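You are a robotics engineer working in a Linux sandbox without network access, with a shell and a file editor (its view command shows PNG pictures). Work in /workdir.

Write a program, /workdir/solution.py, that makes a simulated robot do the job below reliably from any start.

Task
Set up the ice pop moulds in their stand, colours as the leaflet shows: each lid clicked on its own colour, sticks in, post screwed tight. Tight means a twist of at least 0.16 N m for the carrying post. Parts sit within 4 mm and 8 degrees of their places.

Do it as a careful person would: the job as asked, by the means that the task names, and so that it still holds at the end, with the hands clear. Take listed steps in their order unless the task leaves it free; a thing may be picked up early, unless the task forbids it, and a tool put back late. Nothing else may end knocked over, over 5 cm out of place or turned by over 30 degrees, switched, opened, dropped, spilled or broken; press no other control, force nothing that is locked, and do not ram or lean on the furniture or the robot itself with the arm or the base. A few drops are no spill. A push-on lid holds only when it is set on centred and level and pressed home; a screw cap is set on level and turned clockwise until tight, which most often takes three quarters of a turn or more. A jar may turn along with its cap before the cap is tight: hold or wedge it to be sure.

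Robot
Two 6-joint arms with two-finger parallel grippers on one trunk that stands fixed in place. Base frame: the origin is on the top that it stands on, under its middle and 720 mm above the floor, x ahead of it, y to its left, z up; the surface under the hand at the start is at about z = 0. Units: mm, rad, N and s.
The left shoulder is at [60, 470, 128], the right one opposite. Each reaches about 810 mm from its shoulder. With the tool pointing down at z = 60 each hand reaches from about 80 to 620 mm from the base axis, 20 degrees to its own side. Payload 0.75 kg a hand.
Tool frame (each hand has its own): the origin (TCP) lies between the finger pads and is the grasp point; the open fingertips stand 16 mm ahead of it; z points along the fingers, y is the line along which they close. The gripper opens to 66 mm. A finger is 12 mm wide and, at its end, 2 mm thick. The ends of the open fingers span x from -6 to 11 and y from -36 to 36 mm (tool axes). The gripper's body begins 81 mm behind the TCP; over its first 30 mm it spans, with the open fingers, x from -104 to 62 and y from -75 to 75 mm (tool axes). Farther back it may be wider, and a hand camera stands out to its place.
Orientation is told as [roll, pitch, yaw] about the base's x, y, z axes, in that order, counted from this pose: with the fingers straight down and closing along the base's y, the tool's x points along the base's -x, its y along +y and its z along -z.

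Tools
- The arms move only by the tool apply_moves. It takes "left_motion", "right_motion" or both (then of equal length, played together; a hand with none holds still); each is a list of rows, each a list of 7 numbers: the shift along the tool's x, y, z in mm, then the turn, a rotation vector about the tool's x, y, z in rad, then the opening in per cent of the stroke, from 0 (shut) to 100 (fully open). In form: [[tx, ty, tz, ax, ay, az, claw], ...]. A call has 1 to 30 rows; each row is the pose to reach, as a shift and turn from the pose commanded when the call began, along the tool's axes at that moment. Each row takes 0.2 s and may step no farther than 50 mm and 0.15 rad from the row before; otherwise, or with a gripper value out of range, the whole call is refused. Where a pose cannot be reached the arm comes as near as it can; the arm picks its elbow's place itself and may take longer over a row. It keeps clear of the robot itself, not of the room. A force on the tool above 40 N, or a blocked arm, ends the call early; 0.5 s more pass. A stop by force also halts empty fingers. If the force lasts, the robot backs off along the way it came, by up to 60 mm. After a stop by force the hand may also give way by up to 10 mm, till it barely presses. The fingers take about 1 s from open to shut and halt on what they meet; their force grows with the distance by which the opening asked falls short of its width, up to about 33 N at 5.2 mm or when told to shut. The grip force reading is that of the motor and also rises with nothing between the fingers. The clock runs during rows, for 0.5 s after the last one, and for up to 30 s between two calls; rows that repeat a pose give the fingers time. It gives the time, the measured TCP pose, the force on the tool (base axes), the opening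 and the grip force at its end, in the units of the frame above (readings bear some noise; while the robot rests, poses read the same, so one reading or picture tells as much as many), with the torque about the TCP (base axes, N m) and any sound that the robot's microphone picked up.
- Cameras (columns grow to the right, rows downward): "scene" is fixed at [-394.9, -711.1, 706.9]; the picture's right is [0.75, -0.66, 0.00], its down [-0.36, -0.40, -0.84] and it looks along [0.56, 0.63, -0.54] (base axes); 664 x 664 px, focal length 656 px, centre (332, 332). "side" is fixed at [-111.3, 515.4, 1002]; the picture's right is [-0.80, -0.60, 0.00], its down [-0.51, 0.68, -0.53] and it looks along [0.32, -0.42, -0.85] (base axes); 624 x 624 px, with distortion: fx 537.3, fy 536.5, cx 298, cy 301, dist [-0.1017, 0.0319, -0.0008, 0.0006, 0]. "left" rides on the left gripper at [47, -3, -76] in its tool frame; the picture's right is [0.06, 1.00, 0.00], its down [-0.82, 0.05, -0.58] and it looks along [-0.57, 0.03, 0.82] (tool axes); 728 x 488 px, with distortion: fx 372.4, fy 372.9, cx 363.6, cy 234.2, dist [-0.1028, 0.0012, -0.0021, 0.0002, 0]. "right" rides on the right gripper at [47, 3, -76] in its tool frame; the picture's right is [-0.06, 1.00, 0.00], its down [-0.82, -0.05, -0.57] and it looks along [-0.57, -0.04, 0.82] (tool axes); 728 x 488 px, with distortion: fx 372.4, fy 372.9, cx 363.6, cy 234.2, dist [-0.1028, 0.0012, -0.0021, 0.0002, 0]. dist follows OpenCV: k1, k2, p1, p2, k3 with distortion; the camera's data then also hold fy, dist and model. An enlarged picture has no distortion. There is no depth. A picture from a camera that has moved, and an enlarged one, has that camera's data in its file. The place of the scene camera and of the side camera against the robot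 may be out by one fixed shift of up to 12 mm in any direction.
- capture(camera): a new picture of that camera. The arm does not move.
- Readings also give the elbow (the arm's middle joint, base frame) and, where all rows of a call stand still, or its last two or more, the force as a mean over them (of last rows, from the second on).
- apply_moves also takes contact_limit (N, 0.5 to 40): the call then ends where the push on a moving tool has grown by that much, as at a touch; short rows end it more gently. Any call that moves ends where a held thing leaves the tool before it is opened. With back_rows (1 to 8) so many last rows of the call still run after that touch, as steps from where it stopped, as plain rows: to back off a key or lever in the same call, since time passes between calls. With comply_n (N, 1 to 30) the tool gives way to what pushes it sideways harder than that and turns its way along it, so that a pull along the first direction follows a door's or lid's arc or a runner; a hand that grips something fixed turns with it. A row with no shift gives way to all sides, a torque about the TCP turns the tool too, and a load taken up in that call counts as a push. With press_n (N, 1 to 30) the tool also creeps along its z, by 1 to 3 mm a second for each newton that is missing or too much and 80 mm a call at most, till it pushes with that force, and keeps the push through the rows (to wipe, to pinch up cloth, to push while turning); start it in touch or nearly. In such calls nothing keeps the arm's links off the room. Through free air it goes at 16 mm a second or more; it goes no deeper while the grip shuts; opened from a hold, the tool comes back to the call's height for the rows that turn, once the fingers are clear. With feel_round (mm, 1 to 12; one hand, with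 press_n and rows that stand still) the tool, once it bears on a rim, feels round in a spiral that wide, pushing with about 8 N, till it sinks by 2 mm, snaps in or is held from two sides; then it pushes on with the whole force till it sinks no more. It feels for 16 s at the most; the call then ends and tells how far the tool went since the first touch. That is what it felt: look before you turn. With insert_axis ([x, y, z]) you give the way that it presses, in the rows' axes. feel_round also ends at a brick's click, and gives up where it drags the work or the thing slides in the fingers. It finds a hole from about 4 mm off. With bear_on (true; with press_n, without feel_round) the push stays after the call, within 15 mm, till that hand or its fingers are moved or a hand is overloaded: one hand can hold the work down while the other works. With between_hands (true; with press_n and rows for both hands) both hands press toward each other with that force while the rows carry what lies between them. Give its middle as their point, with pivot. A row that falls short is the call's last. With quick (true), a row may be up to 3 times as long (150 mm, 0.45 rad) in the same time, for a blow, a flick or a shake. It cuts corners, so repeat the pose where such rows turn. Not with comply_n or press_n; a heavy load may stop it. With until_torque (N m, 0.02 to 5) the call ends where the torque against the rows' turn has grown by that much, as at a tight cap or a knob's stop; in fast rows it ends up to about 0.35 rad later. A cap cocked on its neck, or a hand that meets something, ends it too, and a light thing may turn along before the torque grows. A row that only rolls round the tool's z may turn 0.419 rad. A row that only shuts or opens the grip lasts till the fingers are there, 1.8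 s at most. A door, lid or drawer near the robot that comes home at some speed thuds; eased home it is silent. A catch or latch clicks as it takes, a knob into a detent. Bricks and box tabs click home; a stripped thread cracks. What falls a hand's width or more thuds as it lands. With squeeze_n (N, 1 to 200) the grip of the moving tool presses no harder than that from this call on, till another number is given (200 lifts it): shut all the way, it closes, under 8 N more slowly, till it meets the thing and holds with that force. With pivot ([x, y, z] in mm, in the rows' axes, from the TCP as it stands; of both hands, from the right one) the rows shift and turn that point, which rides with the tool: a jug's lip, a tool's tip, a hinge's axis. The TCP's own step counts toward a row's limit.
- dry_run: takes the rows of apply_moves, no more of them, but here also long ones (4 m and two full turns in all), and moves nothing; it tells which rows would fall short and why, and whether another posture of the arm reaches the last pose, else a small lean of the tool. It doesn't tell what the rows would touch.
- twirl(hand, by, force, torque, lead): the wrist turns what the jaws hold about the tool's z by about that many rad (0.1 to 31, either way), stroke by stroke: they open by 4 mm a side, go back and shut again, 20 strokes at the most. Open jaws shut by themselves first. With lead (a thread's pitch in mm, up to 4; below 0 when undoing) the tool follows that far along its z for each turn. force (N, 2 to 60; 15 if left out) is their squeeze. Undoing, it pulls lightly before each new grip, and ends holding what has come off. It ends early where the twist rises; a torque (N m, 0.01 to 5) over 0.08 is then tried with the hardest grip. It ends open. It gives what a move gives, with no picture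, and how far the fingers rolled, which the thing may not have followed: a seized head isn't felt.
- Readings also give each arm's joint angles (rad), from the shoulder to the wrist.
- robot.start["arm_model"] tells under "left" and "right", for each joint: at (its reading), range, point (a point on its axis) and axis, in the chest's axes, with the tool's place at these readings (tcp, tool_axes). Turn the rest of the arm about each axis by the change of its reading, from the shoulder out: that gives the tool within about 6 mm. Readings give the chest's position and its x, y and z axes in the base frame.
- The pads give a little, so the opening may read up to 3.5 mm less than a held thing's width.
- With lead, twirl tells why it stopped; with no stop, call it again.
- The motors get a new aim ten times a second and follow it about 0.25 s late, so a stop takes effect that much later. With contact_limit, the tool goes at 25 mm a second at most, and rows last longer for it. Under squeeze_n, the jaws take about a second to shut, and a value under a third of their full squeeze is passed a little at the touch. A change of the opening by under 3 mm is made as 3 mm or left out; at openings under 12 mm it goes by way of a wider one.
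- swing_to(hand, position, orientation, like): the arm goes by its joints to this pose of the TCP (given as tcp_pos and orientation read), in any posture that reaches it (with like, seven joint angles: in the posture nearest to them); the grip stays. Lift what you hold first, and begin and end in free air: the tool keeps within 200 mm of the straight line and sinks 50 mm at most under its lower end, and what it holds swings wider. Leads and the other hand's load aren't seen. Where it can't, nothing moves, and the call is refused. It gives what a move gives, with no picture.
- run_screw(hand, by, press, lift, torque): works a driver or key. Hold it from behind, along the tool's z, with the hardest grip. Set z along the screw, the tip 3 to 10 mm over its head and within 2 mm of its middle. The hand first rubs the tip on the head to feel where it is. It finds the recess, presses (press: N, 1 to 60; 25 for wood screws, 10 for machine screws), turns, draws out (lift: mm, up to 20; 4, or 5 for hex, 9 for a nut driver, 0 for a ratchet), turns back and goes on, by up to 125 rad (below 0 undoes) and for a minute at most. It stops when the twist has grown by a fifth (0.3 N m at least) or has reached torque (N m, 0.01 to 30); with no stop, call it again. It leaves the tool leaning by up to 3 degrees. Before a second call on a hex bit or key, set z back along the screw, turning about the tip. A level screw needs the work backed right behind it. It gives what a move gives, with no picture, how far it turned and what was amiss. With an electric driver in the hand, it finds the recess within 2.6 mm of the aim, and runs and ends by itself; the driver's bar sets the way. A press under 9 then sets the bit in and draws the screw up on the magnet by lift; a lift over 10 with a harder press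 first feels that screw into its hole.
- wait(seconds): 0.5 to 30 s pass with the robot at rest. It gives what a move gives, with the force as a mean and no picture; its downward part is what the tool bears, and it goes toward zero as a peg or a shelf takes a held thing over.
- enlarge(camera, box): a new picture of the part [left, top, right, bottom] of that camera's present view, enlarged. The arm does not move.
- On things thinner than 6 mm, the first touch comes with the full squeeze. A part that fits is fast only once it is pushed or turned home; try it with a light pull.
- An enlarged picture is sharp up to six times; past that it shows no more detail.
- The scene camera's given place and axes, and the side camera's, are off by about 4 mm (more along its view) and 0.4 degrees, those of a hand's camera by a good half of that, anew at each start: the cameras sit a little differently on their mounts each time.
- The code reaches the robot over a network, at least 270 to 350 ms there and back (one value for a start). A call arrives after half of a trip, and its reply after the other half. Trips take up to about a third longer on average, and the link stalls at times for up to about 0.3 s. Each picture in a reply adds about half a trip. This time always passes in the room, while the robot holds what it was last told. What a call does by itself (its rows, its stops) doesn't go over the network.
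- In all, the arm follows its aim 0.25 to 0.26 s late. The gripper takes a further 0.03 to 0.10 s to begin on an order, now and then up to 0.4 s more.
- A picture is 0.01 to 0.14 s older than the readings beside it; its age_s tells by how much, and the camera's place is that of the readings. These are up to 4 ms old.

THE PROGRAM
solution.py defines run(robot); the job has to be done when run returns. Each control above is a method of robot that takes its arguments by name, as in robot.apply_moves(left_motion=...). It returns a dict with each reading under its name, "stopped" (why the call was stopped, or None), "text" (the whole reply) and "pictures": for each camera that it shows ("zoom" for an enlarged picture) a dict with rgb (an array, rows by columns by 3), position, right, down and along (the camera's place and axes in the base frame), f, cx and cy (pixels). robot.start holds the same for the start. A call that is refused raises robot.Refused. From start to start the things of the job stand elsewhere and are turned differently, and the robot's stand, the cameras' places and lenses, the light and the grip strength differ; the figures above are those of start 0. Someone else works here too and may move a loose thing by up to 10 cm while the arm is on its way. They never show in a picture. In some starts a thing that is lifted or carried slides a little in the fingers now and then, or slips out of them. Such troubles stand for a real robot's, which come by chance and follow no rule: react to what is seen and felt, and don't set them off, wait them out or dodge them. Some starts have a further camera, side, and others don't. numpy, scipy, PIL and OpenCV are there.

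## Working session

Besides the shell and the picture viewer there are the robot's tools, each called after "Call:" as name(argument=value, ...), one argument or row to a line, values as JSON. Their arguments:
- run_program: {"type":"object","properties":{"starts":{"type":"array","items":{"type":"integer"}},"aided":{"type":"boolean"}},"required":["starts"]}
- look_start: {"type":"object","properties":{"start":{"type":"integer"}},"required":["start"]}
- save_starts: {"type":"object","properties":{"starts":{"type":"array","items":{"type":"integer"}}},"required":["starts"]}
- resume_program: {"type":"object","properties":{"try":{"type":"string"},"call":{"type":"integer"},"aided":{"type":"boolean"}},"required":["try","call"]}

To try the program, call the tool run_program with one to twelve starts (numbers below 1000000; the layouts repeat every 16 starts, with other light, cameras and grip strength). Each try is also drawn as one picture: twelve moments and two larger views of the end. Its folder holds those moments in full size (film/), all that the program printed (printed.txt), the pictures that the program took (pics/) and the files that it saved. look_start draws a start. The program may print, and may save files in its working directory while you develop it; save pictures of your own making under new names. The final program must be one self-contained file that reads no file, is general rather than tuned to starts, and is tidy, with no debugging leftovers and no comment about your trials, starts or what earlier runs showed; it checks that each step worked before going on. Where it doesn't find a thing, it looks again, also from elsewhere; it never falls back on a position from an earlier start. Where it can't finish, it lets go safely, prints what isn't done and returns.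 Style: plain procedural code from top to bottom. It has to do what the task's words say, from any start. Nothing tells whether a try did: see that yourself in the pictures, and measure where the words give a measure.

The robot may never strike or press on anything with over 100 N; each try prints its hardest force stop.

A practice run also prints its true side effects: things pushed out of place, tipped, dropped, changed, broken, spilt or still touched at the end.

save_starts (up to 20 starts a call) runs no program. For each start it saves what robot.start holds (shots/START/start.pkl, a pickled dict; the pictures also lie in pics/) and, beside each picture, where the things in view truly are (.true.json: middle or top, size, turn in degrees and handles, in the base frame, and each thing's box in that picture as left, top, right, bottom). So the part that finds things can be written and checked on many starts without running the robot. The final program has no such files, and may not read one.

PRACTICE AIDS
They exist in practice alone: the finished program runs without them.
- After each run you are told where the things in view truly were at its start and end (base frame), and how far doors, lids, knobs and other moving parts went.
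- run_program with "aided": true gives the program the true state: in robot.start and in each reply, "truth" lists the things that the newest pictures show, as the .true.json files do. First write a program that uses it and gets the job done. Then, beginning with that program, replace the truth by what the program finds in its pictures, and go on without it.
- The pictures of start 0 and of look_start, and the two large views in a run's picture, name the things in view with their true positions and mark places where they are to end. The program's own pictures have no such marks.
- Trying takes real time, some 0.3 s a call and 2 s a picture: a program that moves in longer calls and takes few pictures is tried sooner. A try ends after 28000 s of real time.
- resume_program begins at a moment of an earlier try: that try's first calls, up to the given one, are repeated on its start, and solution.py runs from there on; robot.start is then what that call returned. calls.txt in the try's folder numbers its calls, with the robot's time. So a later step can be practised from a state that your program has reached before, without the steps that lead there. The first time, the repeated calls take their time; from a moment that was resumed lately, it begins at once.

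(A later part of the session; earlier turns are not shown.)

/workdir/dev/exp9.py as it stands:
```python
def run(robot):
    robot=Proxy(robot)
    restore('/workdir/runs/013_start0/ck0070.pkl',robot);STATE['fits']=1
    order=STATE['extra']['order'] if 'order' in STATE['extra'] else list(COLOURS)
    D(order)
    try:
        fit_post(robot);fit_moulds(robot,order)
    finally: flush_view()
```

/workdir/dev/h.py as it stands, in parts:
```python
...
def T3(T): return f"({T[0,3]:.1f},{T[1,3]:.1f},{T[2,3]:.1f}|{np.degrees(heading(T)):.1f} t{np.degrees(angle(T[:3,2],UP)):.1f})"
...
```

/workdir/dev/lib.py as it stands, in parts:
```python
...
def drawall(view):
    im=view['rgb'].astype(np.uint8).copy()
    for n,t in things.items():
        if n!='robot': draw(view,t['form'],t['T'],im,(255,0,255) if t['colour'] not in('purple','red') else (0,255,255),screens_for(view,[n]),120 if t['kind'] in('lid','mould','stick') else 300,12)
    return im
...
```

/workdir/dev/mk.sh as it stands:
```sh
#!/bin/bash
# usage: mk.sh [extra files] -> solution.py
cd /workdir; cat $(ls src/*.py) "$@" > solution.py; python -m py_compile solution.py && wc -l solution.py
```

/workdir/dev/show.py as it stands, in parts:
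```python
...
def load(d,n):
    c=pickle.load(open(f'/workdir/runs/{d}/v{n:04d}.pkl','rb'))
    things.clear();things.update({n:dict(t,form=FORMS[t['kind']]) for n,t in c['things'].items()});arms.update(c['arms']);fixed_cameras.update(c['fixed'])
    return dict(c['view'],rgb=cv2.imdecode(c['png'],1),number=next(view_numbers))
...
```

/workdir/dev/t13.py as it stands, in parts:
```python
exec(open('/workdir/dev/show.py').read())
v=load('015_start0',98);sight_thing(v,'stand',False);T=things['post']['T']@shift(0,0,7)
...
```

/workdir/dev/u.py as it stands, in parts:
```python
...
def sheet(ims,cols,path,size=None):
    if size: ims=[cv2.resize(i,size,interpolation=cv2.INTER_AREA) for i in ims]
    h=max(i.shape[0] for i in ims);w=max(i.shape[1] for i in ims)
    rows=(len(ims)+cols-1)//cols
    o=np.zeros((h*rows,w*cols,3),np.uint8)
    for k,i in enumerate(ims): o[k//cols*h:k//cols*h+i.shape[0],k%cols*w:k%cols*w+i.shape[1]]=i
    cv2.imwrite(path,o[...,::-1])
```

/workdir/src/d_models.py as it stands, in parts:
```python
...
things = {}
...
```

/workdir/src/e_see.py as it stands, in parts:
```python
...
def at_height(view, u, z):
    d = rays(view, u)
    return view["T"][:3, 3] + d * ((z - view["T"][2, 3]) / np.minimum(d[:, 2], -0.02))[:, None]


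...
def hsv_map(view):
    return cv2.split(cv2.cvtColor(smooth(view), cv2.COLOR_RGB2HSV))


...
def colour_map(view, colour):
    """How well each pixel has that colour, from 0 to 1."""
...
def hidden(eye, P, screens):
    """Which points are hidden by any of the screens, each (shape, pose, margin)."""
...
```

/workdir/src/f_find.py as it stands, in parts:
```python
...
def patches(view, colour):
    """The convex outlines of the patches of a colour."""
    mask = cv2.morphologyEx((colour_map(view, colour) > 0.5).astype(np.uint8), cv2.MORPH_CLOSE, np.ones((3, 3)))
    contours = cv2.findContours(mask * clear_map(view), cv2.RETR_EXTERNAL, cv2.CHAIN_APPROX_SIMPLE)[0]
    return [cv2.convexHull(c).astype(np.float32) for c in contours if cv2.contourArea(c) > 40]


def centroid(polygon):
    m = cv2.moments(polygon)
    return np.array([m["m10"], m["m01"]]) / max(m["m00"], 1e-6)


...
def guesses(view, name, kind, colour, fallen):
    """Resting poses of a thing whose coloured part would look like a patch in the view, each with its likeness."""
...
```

Call:
resume_program(
  try="013_start0",
  call=70,
)

```text
start 0: the program crashed; ended at 198 s after 0 calls; force stops 0; side effects: none; picture: runs/021_start0/film.png
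truly, at the start (base frame, mm): red mould middle [398.0, 266.0, 44.0], turned -159.0 degrees; pop stick middle [248.0, -193.0, 61.0], turned -90.0 degrees; orange mould middle [404.0, 80.0, 44.0], turned 138.0 degrees; pop stick middle [247.0, -238.0, 61.0], turned -90.0 degrees; yellow mould middle [124.0, 104.0, 44.0], turned 21.0 degrees; pop stick middle [247.0, -283.0, 61.0], turned -90.0 degrees; green mould middle [42.0, 201.0, 44.0], turned -144.0 degrees; pop stick middle [204.0, -192.0, 61.0], turned -90.0 degrees; blue mould middle [167.0, 277.0, 44.0], turned -99.0 degrees; pop stick middle [203.0, -237.0, 61.0], turned -90.0 degrees; purple mould middle [478.0, 407.0, 44.0], turned -164.0 degrees; pop stick middle [203.0, -282.0, 61.0], turned -90.0 degrees; red lid middle [87.0, -20.0, 9.0], turned -76.0 degrees; orange lid middle [459.0, -351.0, 9.0], turned -86.0 degrees; yellow lid middle [407.0, -13.0, 9.0], turned 176.0 degrees; green lid middle [476.0, -250.0, 9.0], turned -59.0 degrees
truly, at the end (base frame, mm): red mould middle [398.0, 266.0, 44.0], turned -159.0 degrees; pop stick middle [248.0, -193.0, 61.0], turned -90.0 degrees; orange mould middle [404.0, 80.0, 44.0], turned 138.0 degrees; pop stick middle [247.0, -238.0, 61.0], turned -90.0 degrees; yellow mould middle [124.0, 104.0, 44.0], turned 21.0 degrees; pop stick middle [247.0, -283.0, 61.0], turned -90.0 degrees; green mould middle [42.0, 201.0, 44.0], turned -144.0 degrees; pop stick middle [204.0, -192.0, 61.0], turned -90.0 degrees; blue mould middle [167.0, 277.0, 44.0], turned -99.0 degrees; pop stick middle [203.0, -237.0, 61.0], turned -90.0 degrees; purple mould middle [478.0, 407.0, 44.0], turned -164.0 degrees; pop stick middle [203.0, -282.0, 61.0], turned -90.0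 degrees; red lid middle [87.0, -20.0, 9.0], turned -76.0 degrees; orange lid middle [459.0, -351.0, 9.0], turned -86.0 degrees; yellow lid middle [407.0, -13.0, 9.0], turned 176.0 degrees; green lid middle [476.0, -250.0, 9.0], turned -59.0 degrees
Traceback (most recent call last):
  File "solution.py", line 1978, in run
    restore('/workdir/runs/013_start0/ck0070.pkl',robot);STATE['fits']=1
    ~~~~~~~^^^^^^^^^^^^^^^^^^^^^^^^^^^^^^^^^^^^^^^^^^^^^
  File "solution.py", line 1936, in restore
    lost.update({n:dict(t,form=FORMS[t['kind']]) for n,t in c['lost'].items()});things.update({n:dict(t,form=FORMS[t['kind']]) for n,t in c['things'].items()});arms.update(c['arms']);fixed_cameras.update(c['fixed']);open_views.update(c['open']);[a.setdefault('span',0) for a in arms.values()];STATE.update(n=c['n'],extra=c['extra']);view_numbers=itertools.count(10000)
                                                            ~^^^^^^^^
KeyError: 'lost'
```

```bash
cd /workdir; cat runs/021_start0/dev.txt | grep -v -e 'fit ' | cut -c1-170; cat runs/021_start0/printed.txt | tail
```

```text
  File "<frozen runpy>", line 88, in _run_code
  File "solution.py", line 1978, in run
    restore('/workdir/runs/013_start0/ck0070.pkl',robot);STATE['fits']=1
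    ~~~~~~~^^^^^^^^^^^^^^^^^^^^^^^^^^^^^^^^^^^^^^^^^^^^^
  File "solution.py", line 1936, in restore
    lost.update({n:dict(t,form=FORMS[t['kind']]) for n,t in c['lost'].items()});things.update({n:dict(t,form=FORMS[t['kind']]) for n,t in c['things'].items()});arms.update(c['arms']);fixed_cameras.update(c['fixed']);open_views.update(c['open']);[a.setdefault('span',0) for a in arms.values()];STATE.update(n=c['n'],extra=c['extra']);view_numbers=itertools.count(10000)
                                                            ~^^^^^^^^
KeyError: 'lost'
```

```bash
cd /workdir; sed -i "s/for n,t in c\['lost'\].items()/for n,t in c.get('lost',{}).items()/" dev/h.py; dev/mk.sh dev/h.py dev/exp9.py
```

```text
1983 solution.py
```

Call:
resume_program(
  try="013_start0",
  call=70,
)

```text
start 0: the program ran to its end; ended at 937 s after 295 calls; force stops 0; side effects: none; picture: runs/022_start0/film.png
truly, at the start (base frame, mm): red mould middle [398.0, 266.0, 44.0], turned -159.0 degrees; pop stick middle [248.0, -193.0, 61.0], turned -90.0 degrees; orange mould middle [404.0, 80.0, 44.0], turned 138.0 degrees; pop stick middle [247.0, -238.0, 61.0], turned -90.0 degrees; yellow mould middle [124.0, 104.0, 44.0], turned 21.0 degrees; pop stick middle [247.0, -283.0, 61.0], turned -90.0 degrees; green mould middle [42.0, 201.0, 44.0], turned -144.0 degrees; pop stick middle [204.0, -192.0, 61.0], turned -90.0 degrees; blue mould middle [167.0, 277.0, 44.0], turned -99.0 degrees; pop stick middle [203.0, -237.0, 61.0], turned -90.0 degrees; purple mould middle [478.0, 407.0, 44.0], turned -164.0 degrees; pop stick middle [203.0, -282.0, 61.0], turned -90.0 degrees; red lid middle [87.0, -20.0, 9.0], turned -76.0 degrees; orange lid middle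 [459.0, -351.0, 9.0], turned -86.0 degrees; yellow lid middle [407.0, -13.0, 9.0], turned 176.0 degrees; green lid middle [476.0, -250.0, 9.0], turned -59.0 degrees
truly, at the end (base frame, mm): red mould middle [314.0, 154.0, 52.0], turned -90.0 degrees; pop stick middle [248.0, -193.0, 61.0], turned -90.0 degrees; orange mould middle [315.0, 70.0, 52.0], turned -90.0 degrees; pop stick middle [247.0, -238.0, 61.0], turned -90.0 degrees; yellow mould middle [315.0, -14.0, 52.0], turned -90.0 degrees; pop stick middle [247.0, -283.0, 61.0], turned -90.0 degrees; green mould middle [235.0, 154.0, 52.0], turned -90.0 degrees; pop stick middle [204.0, -192.0, 61.0], turned -90.0 degrees; blue mould middle [235.0, 70.0, 52.0], turned -90.0 degrees; pop stick middle [203.0, -237.0, 61.0], turned -90.0 degrees; purple mould middle [235.0, -14.0, 52.0], turned 90.0 degrees; pop stick middle [203.0, -282.0, 61.0], turned -90.0 degrees; red lid middle [87.0, -20.0, 9.0], turned -76.0 degrees; orange lid middle [459.0, -351.0, 9.0], turned -86.0 degrees; yellow lid middle [407.0, -13.0, 9.0], turned 176.0 degrees; green lid middle [476.0, -250.0, 9.0], turned -59.0 degrees
the orange mould is not where it was
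the orange mould is not where it was
the orange mould is not where it was
the blue mould is not where it was
the blue mould is not where it was
the blue mould is not where it was
the blue mould is not where it was
```

```bash
cd /workdir; cat runs/022_start0/dev.txt | grep -v -e 'fit ' -e 'roll 0.04' -e 'jaws left 44' -e line_up -e 'pick$' -e let_go| cut -c1-150; cat runs/022_start0/printed.txt | tail
```

```text
[70 0] ['red', 'orange', 'yellow', 'green', 'blue', 'purple']
[70 0] plan post (269.5,-492.0,8.2|117.2 t86.1) 3.4 right y76 stand (274.6,68.3,68.0|29.4 t0.0)
[77 218]   settle [-0.4 -0.3  0.7] F [-5.8 -2.  -1.6]
[78 220]   jaws right 0 -> 14.7 33.0
[84 240]   load True [-61.4  -0.5  26.5] axis [ 55.5   0.4 -14.3]
[85 243]   settle [ 0.4  0.4 -0.1] F [ 0.8  6.2 -1.3]
[86 243]   load True [-61.6  -0.4  26.3] axis [ 55.6   0.3 -14. ]
[89 249]   settle [-0.2  0.2  1. ] F [-1.5  1.5 -0.6]
[90 251]   lower -1 -> 0.5 True F [-2.3 -4.6 -0.1]
[91 252]   jaws right 26.0 -> 25.8 0.0
[93 254] CHECKPOINT brought post real 42s
[100 278]   post height 67.4 (274.9,67.6,0.3|89.4 t0.9)
[102 282]   post height 68.0 (274.9,67.6,0.2|89.4 t0.9)
[102 282]   settle [-0.3  0.2 -0.8] F [-0.5  2.1 -2.1]
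[103 284]   jaws left 0 -> 30.9 33.3
[105 295]   roll 3.6 q6 1.59 M 0.07
[107 301]   roll -3.58 q6 -1.99 M -0.05
[109 303]   post height 67.4 (274.8,67.5,0.0|89.4 t0.8)
[109 303]   settle [0.4 0.4 0.1] F [-2.5  3.5 -5. ]
[110 306]   jaws left 0 -> 30.6 32.8
[112 314]   roll 3.6 q6 1.60 M 0.06
[114 319]   roll -3.6 q6 -2.00 M -0.06
[116 321]   post height 66.9 (274.6,67.6,0.2|89.3 t0.8)
[116 321]   settle [0.2 0.6 0.1] F [ 1.6 -0.3 -2.5]
[117 324]   jaws left 0 -> 30.6 32.5
[119 334]   roll 3.6 q6 1.59 M 0.08
[121 339]   roll -3.59 q6 -2.00 M -0.03
[123 341]   post height 66.0 (274.9,67.5,0.2|89.3 t0.8)
[124 344]   settle [-0.5  0.1 -0.8] F [-0.8  2.9 -4.1]
[125 346]   jaws left 0 -> 30.6 33.5
[127 356]   roll 3.6 q6 1.59 M 0.08
[129 361]   roll -3.59 q6 -2.00 M -0.02
[131 362]   post height 65.4 (274.5,67.9,-0.1|89.3 t0.9)
[132 365]   settle [-0.2  0.2  0.4] F [-4.   6.3 -5.8]
[133 367]   jaws left 0 -> 30.6 33.0
[135 378]   roll 3.6 q6 1.59 M 0.1
[137 384]   roll -3.59 q6 -2.00 M 0.0
[139 386]   post height 65.0 (274.8,67.7,0.2|89.4 t0.9)
[139 386]   settle [ 0.2 -0.1  0.2] F [-0.2  1.7 -2.4]
[140 388]   jaws left 0 -> 30.6 32.3
[141 392]   !! apply_moves stopped in row 13 (left hand): the torque grew by the amount asked; the commanded pose is now the measured one {'stopped in
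[142 393]   roll 3.6 q6 -0.65 M -0.22
[150 405]   post height 64.0 (274.9,68.9,0.1|89.5 t0.8)
[150 405] CHECKPOINT screwed real 160s
[150 405] plan yellow mould (122.7,104.2,-1.1|20.1 t0.2) 0.1 left y-10 stand (314.1,-16.5,4.8|-90.5 t0.8)
[150 405] plan yellow mould (122.7,104.2,-1.1|20.1 t0.2) 0.1 left y-10 stand (314.1,-16.5,4.8|-90.5 t0.8)
[153 413] LOST orange mould False
[153 413] LOST orange lid False
[153 413]   recall orange mould None
[153 413]   recall orange lid None
[155 417]   settle [-0.2 -0.2  0.5] F [-0.3 -2.1  0.4]
[156 419]   jaws left 0 -> 30.9 33.0
[161 433]   load True [18.3  0.5 91.4] axis [ -9.7  -0.4 -56.5]
[162 436]   settle [-0.2  0.5 -0.8] F [ 3.2 -5.3  0.3]
[163 436]   load True [18.4  0.6 91.4] axis [ -9.7  -0.4 -56.5]
[165 441]   settle [ 0.1 -0.4  0.6] F [  8.9 -16.2   5.1]
[166 443]   lower 40.0 -> 40.7 True F [  9.9 -16.8   5.3]
[167 446]   lower 0 -> 1.6 True F [-4.7  8.4 -5.2]
[168 447]   jaws left 42.0 -> 41.7 0.0
[170 450] CHECKPOINT brought yellow mould real 190s
[170 450] plan purple mould (479.8,402.9,-0.4|15.3 t0.2) 0.0 left y0 stand (234.7,-15.4,4.7|-90.7 t0.2)
[170 450] find_again
[175 461]   recall orange mould (386.2,57.7,-6.1|137.9 t15.3)
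[175 461] find_again
[181 479]   recall orange lid (453.0,-354.0,-1.8|93.6 t0.7)
[181 479] plan purple mould (479.8,402.9,-0.4|15.3 t0.2) 0.0 left y0 stand (234.7,-15.4,4.7|-90.7 t0.2)
[189 499]   settle [ 0.1 -0.4  0.4] F [ 6.2 -1.9  1.3]
[190 500]   jaws left 0 -> 30.9 33.1
[194 511]   load True [ 4.3 -0.1 92.5] axis [ -0.1   0.1 -57.3]
[195 514]   settle [0.3 0.3 0.3] F [ 2.5 -5.3  1.2]
[196 514]   load True [ 4.4 -0.2 92.4] axis [ -0.1   0.1 -57.3]
[198 519]   settle [-0.4 -0.3 -0.4] F [-2.   5.2 -4.7]
[199 521]   lower 40.0 -> 41.1 True F [ 2.4 -8.9  2.5]
[200 524]   lower 0 -> 2.5 True F [-1.9  5.  -1.6]
[201 525]   jaws left 42.0 -> 41.7 0.0
[203 528] CHECKPOINT brought purple mould real 237s
[203 528] plan orange mould (386.2,57.7,-6.1|137.9 t15.3) 0.5 left x-16 stand (315.6,68.8,5.8|-90.5 t0.2)
[203 528] plan orange mould (386.2,57.7,-6.1|137.9 t15.3) 0.5 left x-16 stand (315.6,68.8,5.8|-90.5 t0.2)
[206 535] LOST orange mould False
[206 535] FAILED in pick the orange mould is not where it was
[206 535] find_again
[211 549]   recall orange mould (399.5,55.4,-9.5|-39.0 t11.9)
[211 549] plan orange mould (399.5,55.4,-9.5|-39.0 t11.9) 0.6 left x-16 stand (315.6,68.8,5.8|89.5 t0.2)
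[214 558] LOST orange mould False
[214 558] FAILED in pick the orange mould is not where it was
[214 558] find_again
[219 572]   recall orange mould (386.2,58.1,-5.1|-41.8 t15.6)
[219 572] plan orange mould (386.2,58.1,-5.1|-41.8 t15.6) 0.5 left x-16 stand (315.6,68.8,5.8|89.5 t0.2)
[222 580] LOST orange mould False
[222 580] FAILED in pick the orange mould is not where it was
[222 580] find_again
[227 594]   recall orange mould (403.5,70.9,-3.9|-40.6 t3.2)
[227 594] plan orange mould (403.5,70.9,-3.9|-40.6 t3.2) 0.6 left x-16 stand (315.6,68.8,5.8|89.5 t0.2)
[230 603] LOST red mould False
[230 603] LOST red lid False
[230 603]   recall red mould None
[230 603]   recall red lid None
[233 608]   settle [-0.5  0.1  0.3] F [ 2.7 -5.6  0.8]
[234 611]   jaws left 0 -> 54.9 32.8
[241 635]   load True [27.8  0.2 91.2] axis [-15.6  -0.  -55.1]
[243 639]   settle [ 0.5  0.4 -0.3] F [ 4.1 -5.1 -0.3]
[244 639]   load True [27.8  0.1 91.4] axis [-15.6  -0.  -55.1]
[246 644]   settle [ 0.3 -0.4  0.3] F [ 3.  -2.8  0.8]
[247 646]   lower 40.0 -> 38.5 True F [-4.   4.8 -4.4]
[248 649]   lower 0 -> 0.9 True F [  9.3 -12.1   7.3]
[249 650]   jaws left 66.0 -> 65.7 0.0
[251 653] CHECKPOINT brought orange mould real 308s
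[251 653] plan blue mould (167.9,274.7,-1.0|79.8 t0.3) 0.7 left x-16 stand (235.3,68.3,5.8|-90.8 t0.4)
[251 653] find_again
[256 666]   recall red mould (399.4,261.5,-1.4|20.1 t0.6)
[256 666] find_again
[263 688]   recall red lid (86.4,-19.2,0.1|102.9 t0.0)
[263 688] plan blue mould (167.9,274.7,-1.0|79.8 t0.3) 0.7 left x-16 stand (235.3,68.3,5.8|-90.8 t0.4)
[268 706] LOST blue mould False
[268 706] FAILED in pick the blue mould is not where it was
[268 706] find_again
[274 723]   recall blue mould (167.7,276.0,-1.6|80.0 t0.1)
[274 723] plan blue mould (167.7,276.0,-1.6|80.0 t0.1) 0.7 left x-16 stand (235.3,68.3,5.8|-90.8 t0.4)
[278 736] LOST blue mould False
[278 736] FAILED in pick the blue mould is not where it was
[278 736] find_again
[284 752]   recall blue mould (167.6,275.7,-1.5|80.1 t0.1)
[284 752] plan blue mould (167.6,275.7,-1.5|80.1 t0.1) 0.7 left x-16 stand (235.3,68.3,5.8|-90.8 t0.4)
[288 765] LOST blue mould False
[288 765] FAILED in pick the blue mould is not where it was
[288 765] find_again
[294 782]   recall blue mould (167.7,276.1,-1.5|80.0 t0.1)
[294 782] plan blue mould (167.7,276.1,-1.5|80.0 t0.1) 0.7 left x-16 stand (235.3,68.3,5.8|-90.8 t0.4)
[298 794] LOST blue mould False
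[298 794] FAILED in pick the blue mould is not where it was
[298 794] find_again
[304 811]   recall blue mould (167.5,276.0,-1.5|80.0 t0.1)
[304 811] plan blue mould (167.5,276.0,-1.5|80.0 t0.1) 0.7 left x-16 stand (235.3,68.3,5.8|89.2 t0.4)
[309 822]   settle [-0.5  0.4  0.2] F [ 1.5 -0.7 -0.6]
[310 826]   jaws left 0 -> 54.9 33.0
[314 836]   load True [26.7 -0.2 89.2] axis [-15.5   0.2 -55.1]
[315 840]   settle [ 0.9 -0.2 -0.3] F [  3.  -10.9   3.3]
[316 840]   load True [26.7 -0.3 89.2] axis [-15.6   0.2 -55.1]
[318 844]   settle [-0.6 -0.4 -0. ] F [ 1.5 -2.8 -0.7]
[319 846]   lower 40.0 -> 40.1 True F [ 0.   1.8 -1.8]
[320 849]   lower 0 -> 0.9 True F [-0.2  0.9  0.2]
[321 850]   jaws left 66.0 -> 65.7 0.1
[323 853] CHECKPOINT brought blue mould real 417s
[323 853] plan red mould (399.4,261.5,-1.4|20.1 t0.6) 0.0 left y0 stand (314.2,153.3,6.4|89.8 t0.8)
[323 853] plan red mould (399.4,261.5,-1.4|20.1 t0.6) 0.0 left y0 stand (314.2,153.3,6.4|89.8 t0.8)
[330 869]   settle [0.2 0.  0.5] F [ 0.  -0.7  0.2]
[331 870]   jaws left 0 -> 30.9 33.3
[335 879]   load True [ 4.3  0.  92.4] axis [  0.1  -0.  -57.3]
[336 883]   settle [ 0.  -0.3 -1.3] F [  8.3 -10.2   2.6]
[337 883]   load True [ 4.2 -0.3 92.5] axis [  0.2   0.2 -57.3]
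[338 886]   settle [-0.2  0.3 -0.4] F [ 1.8 -0.6 -0.7]
[339 888]   lower 40.0 -> 40.0 True F [ 0.  -1.7 -1.2]
[340 890]   lower 0 -> 0.7 True F [ 3.4 -5.2  1.8]
[341 892]   jaws left 42.0 -> 41.7 0.0
[343 894] CHECKPOINT brought red mould real 441s
[343 894] plan green mould (42.1,200.0,-1.5|36.1 t0.1) 0.0 left y0 stand (235.5,152.2,6.5|89.5 t0.7)
[343 894] plan green mould (42.1,200.0,-1.5|36.1 t0.1) 0.0 left y0 stand (235.5,152.2,6.5|89.5 t0.7)
[349 908]   settle [-0.2  0.6 -0.4] F [ 1.5  2.  -3.3]
[350 909]   jaws left 0 -> 30.9 32.9
[354 917]   load True [ 4.2 -1.  91.5] axis [  0.    0.6 -57.3]
[356 922]   settle [0.8 0.1 0.1] F [ 0.3 -1.6 -1.1]
[357 922]   load True [ 4.2 -1.1 91.4] axis [  0.    0.7 -57.3]
[360 928]   settle [1.9 0.8 0.6] F [-0.7  1.3 -1.7]
[361 930]   lower 40.0 -> 39.6 True F [ 2.4 -5.1  1.5]
[362 933]   lower 0 -> 2.6 True F [ 4.4 -7.7  6.8]
[363 934]   jaws left 42.0 -> 41.7 0.1
[365 936] CHECKPOINT brought green mould real 467s
the orange mould is not where it was
the orange mould is not where it was
the orange mould is not where it was
the blue mould is not where it was
the blue mould is not where it was
the blue mould is not where it was
the blue mould is not where it was
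```

```bash
cd /workdir; grep -E '^\[(153|206|230|268|278|307) ' runs/022_start0/dev.txt | cut -c1-150; python dev/show.py 022_start0:153,230,206,268 -c 2
```

```text
[153 413]     fit mould q0.93 n161 seen0.67 [ 0.3 -1.4 -0.3] [ 0.5 -0.   0.1]
[153 413] LOST orange mould False
[153 413] LOST orange lid False
[153 413]   recall orange mould None
[153 413]   recall orange lid None
[206 535]     fit mould q0.46 n85 seen0.71 [ 1.   5.9 -3.6] [ 3.7 -1.2  1.3]
[206 535] LOST orange mould False
[206 535] FAILED in pick the orange mould is not where it was
[206 535] find_again
[230 603]     fit mould q0.92 n169 seen0.70 [0.5 0.6 2.4] [ 3.8  0.2 -1.4]
[230 603] LOST red mould False
[230 603] LOST red lid False
[230 603]   recall red mould None
[230 603]   recall red lid None
[268 706]     fit mould q0.36 n66 seen0.71 [ 0.7  0.4 -0.1] [-0.4  0.8  0.4]
[268 706] LOST blue mould False
[268 706] FAILED in pick the blue mould is not where it was
[268 706] find_again
[278 736]     fit mould q0.35 n64 seen0.71 [ 0.6 -0.8  0.8] [-0.5  0.5  0.2]
[278 736] LOST blue mould False
[278 736] FAILED in pick the blue mould is not where it was
[278 736] find_again
[307 819]     fit mould q0.89 n165 seen0.72 [-0.1 -0.4  0.7] [ 0.4 -0.3  0.1]
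```

View /workdir/v/a.png

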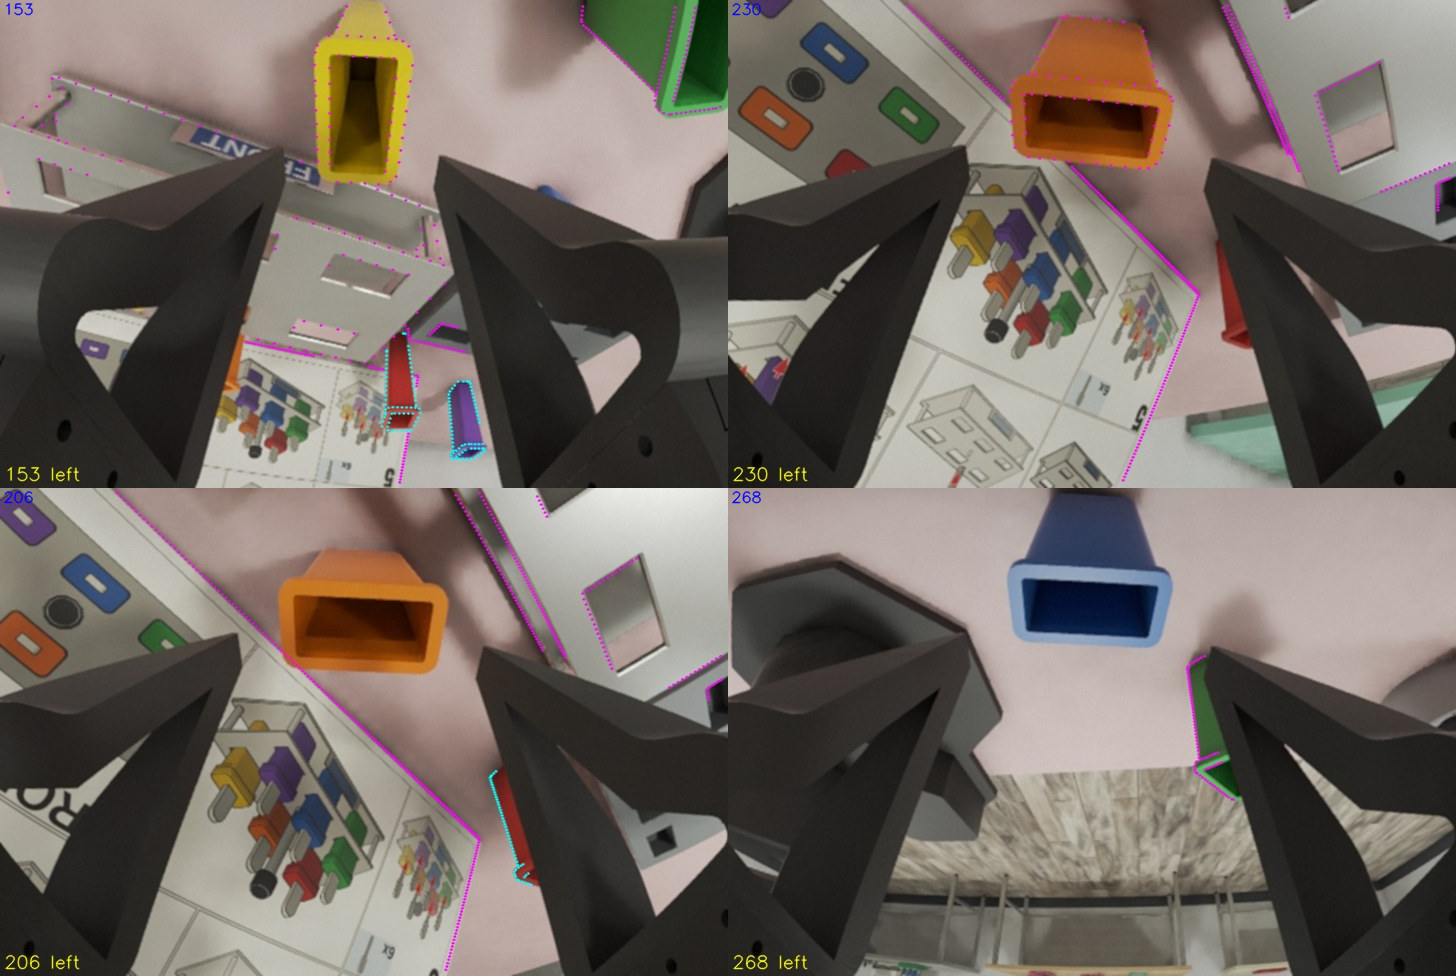

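```bash
cd /workdir; cat > dev/d8.py <<'EOF'
exec(open('/workdir/dev/show.py').read())
ims=[]
for n,c in ((153,'orange'),(230,'red')):
    v=load('022_start0',n)
    known = [(t["form"], t["T"], 8.0) for t in things.values() if t["colour"] == c or t["kind"] in ("leaflet", "stand")]
    for p in patches(v,c):
        spot=at_height(v,centroid(p),0)
        if cv2.contourArea(p)>400: print(n,centroid(p),cv2.contourArea(p),spot,norm(spot-v['T'][:3,3]),hidden(v['T'][:3,3],spot,known))
    ims.append(np.dstack([colour_map(v,c)*255]*3).astype(np.uint8))
v=load('022_start0',268)
print(v['rgb'][85,360],v['rgb'][150,360],v['rgb'][120,290],[m[150,360] for m in hsv_map(v)],[m[120,290] for m in hsv_map(v)],v['rgb'][220,360])
ims.append(np.dstack([colour_map(v,'blue')*255]*3).astype(np.uint8));ims.append(drawall(v))
sheet([cv2.resize(i,None,fx=.7,fy=.7) for i in ims],2,'v/a.png')
EOF
python dev/d8.py
```

```text
153 [363.2   97.64] 2274.0 [[151.34 115.63   0.  ]] 230.10392560510118 [False]
153 [327.53  70.87] 2852.5 [[144.64  90.98   0.  ]] 224.97089102282388 [False]
230 [304.61 323.28] 876.0 [[652.2 284.2   0. ]] 445.7965617593447 [ True]
230 [499.62 318.03] 679.0 [[461.3  392.83   0.  ]] 436.110936007654 [ True]
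230 [397.09 113.25] 535.0 [[417.29 122.13   0.  ]] 234.24990106602573 [False]
[145 165 188] [143 165 191] [136 158 188] [np.float32(213.08574), np.float32(0.24580434), np.float32(191.74614)] [np.float32(214.49246), np.float32(0.2758472), np.float32(188.37695)] [202 189 186]
```

View /workdir/v/a.png

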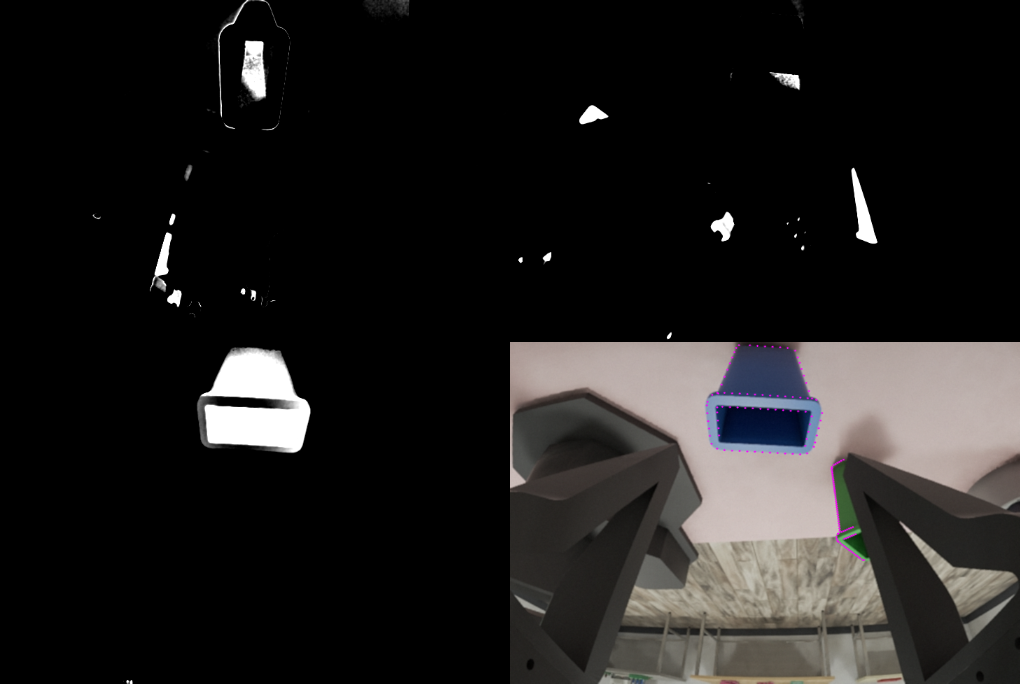

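```bash
cd /workdir; python dev/show.py 022_start0:171-175,207-211 -c 2 -s 0.8; grep -E '^\[(175|211) ' runs/022_start0/dev.txt | cut -c1-150
```

```text
[175 461]     fit mould q0.34 n60 seen0.72 [ 1.9 -0.2  0.2] [  0.2  -0.3 -17.7]
[175 461]     fit mould q0.64 n197 seen0.63 [ 7.8  3.6 -7.7] [-12.5   9.  -17.9]
[175 461]     fit mould q0.36 n50 seen0.84 [-5.  10.6 -0. ] [ 0.2 -0.  11.4]
[175 461]     fit mould q0.38 n87 seen0.65 [10.9  2.6 -6.4] [17.9 19.9 10.7]
[175 461]     fit mould q0.34 n40 seen0.72 [ 9.9 -1.9  0.4] [  0.   -0.  -12.2]
[175 461]     fit mould q0.46 n81 seen0.58 [8.7 3.3 2.4] [ 22.7 -28.5   9.8]
[175 461]     fit mould q0.54 n56 seen0.60 [ 4.4 11.5  0.1] [ 0.   0.1 -2.4]
[175 461]     fit mould q0.40 n78 seen0.62 [ 3.3 10.5 -6.4] [10.  28.4 -8.7]
[175 461]   recall orange mould (386.2,57.7,-6.1|137.9 t15.3)
[175 461] find_again
[211 549]     fit mould q0.24 n34 seen0.83 [0.1 2.4 0.3] [  0.1  -0.5 -13. ]
[211 549]     fit mould q0.36 n95 seen0.74 [8.5 8.5 2.6] [11.1 15.7 10.3]
[211 549]     fit mould q0.35 n57 seen0.74 [-2.8 -4.5  0.4] [ 0.1 -0.2  6.6]
[211 549]     fit mould q0.50 n147 seen0.65 [-14.4   1.    9.3] [ 25.8 -23.6   5.1]
[211 549]     fit mould q0.30 n54 seen0.70 [ 6.6  4.8 -0.2] [  0.    0.6 -11.8]
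[211 549]     fit mould q0.66 n246 seen0.77 [ 10.8  -2.3 -10.4] [-11.8  -3.6 -51.3]
[211 549]   recall orange mould (399.5,55.4,-9.5|-39.0 t11.9)
[211 549] plan orange mould (399.5,55.4,-9.5|-39.0 t11.9) 0.6 left x-16 stand (315.6,68.8,5.8|89.5 t0.2)
[211 549] pick
```

View /workdir/v/a.png

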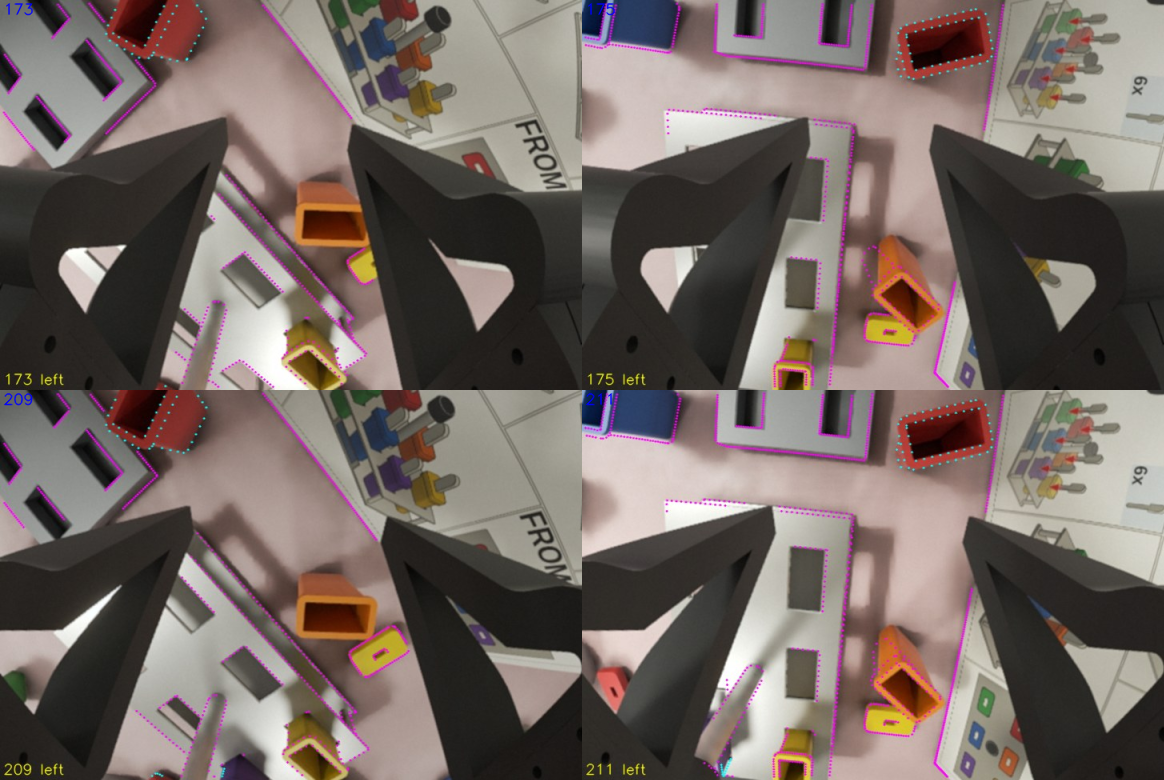

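```bash
cd /workdir; cat > dev/d8.py <<'EOF'
exec(open('/workdir/dev/show.py').read())
ims=[]
for n in (209,211):
    v=load('022_start0',n)
    m=np.dstack([colour_map(v,'orange')*255]*3).astype(np.uint8)
    for p in patches(v,'orange'): cv2.polylines(m,[p.astype(np.int32)],True,(0,255,0))
    ims+= [m[200:460,280:540],v['rgb'][200:460,280:540]]
    print([(round(l,2),T3(T)) for l,T in guesses(v,'orange mould','mould','orange',False)])
h,s,vv=hsv_map(v)
for p in ((320,400),(330,380),(300,375),(260,375),(370,400),(385,410),(340,420)): print(p,v['rgb'][p],h[p],s[p],vv[p])
sheet([cv2.resize(i,None,fx=1.3,fy=1.3) for i in ims],4,'v/a.png')
EOF
python dev/d8.py
```

```text
[]
[(0.63, '(390.1,66.8,0.0|12.0 t0.0)'), (0.57, '(362.4,0.5,9.3|-48.0 t85.5)'), (0.58, '(392.7,56.8,88.0|36.0 t180.0)')]
(320, 400) [173  95  64] 17.3715 0.63208616 173.46599
(330, 380) [201 107  32] 26.562138 0.83789873 201.63649
(300, 375) [128  78  55] 19.1041 0.5731002 128.26231
(260, 375) [130 104  96] 14.05143 0.262706 129.94719
(370, 400) [88 26  1] 17.324516 0.99070895 88.83835
(385, 410) [96 31  0] 18.705528 0.99743825 95.185455
(340, 420) [177 106  78] 17.396854 0.5607339 177.57376
```

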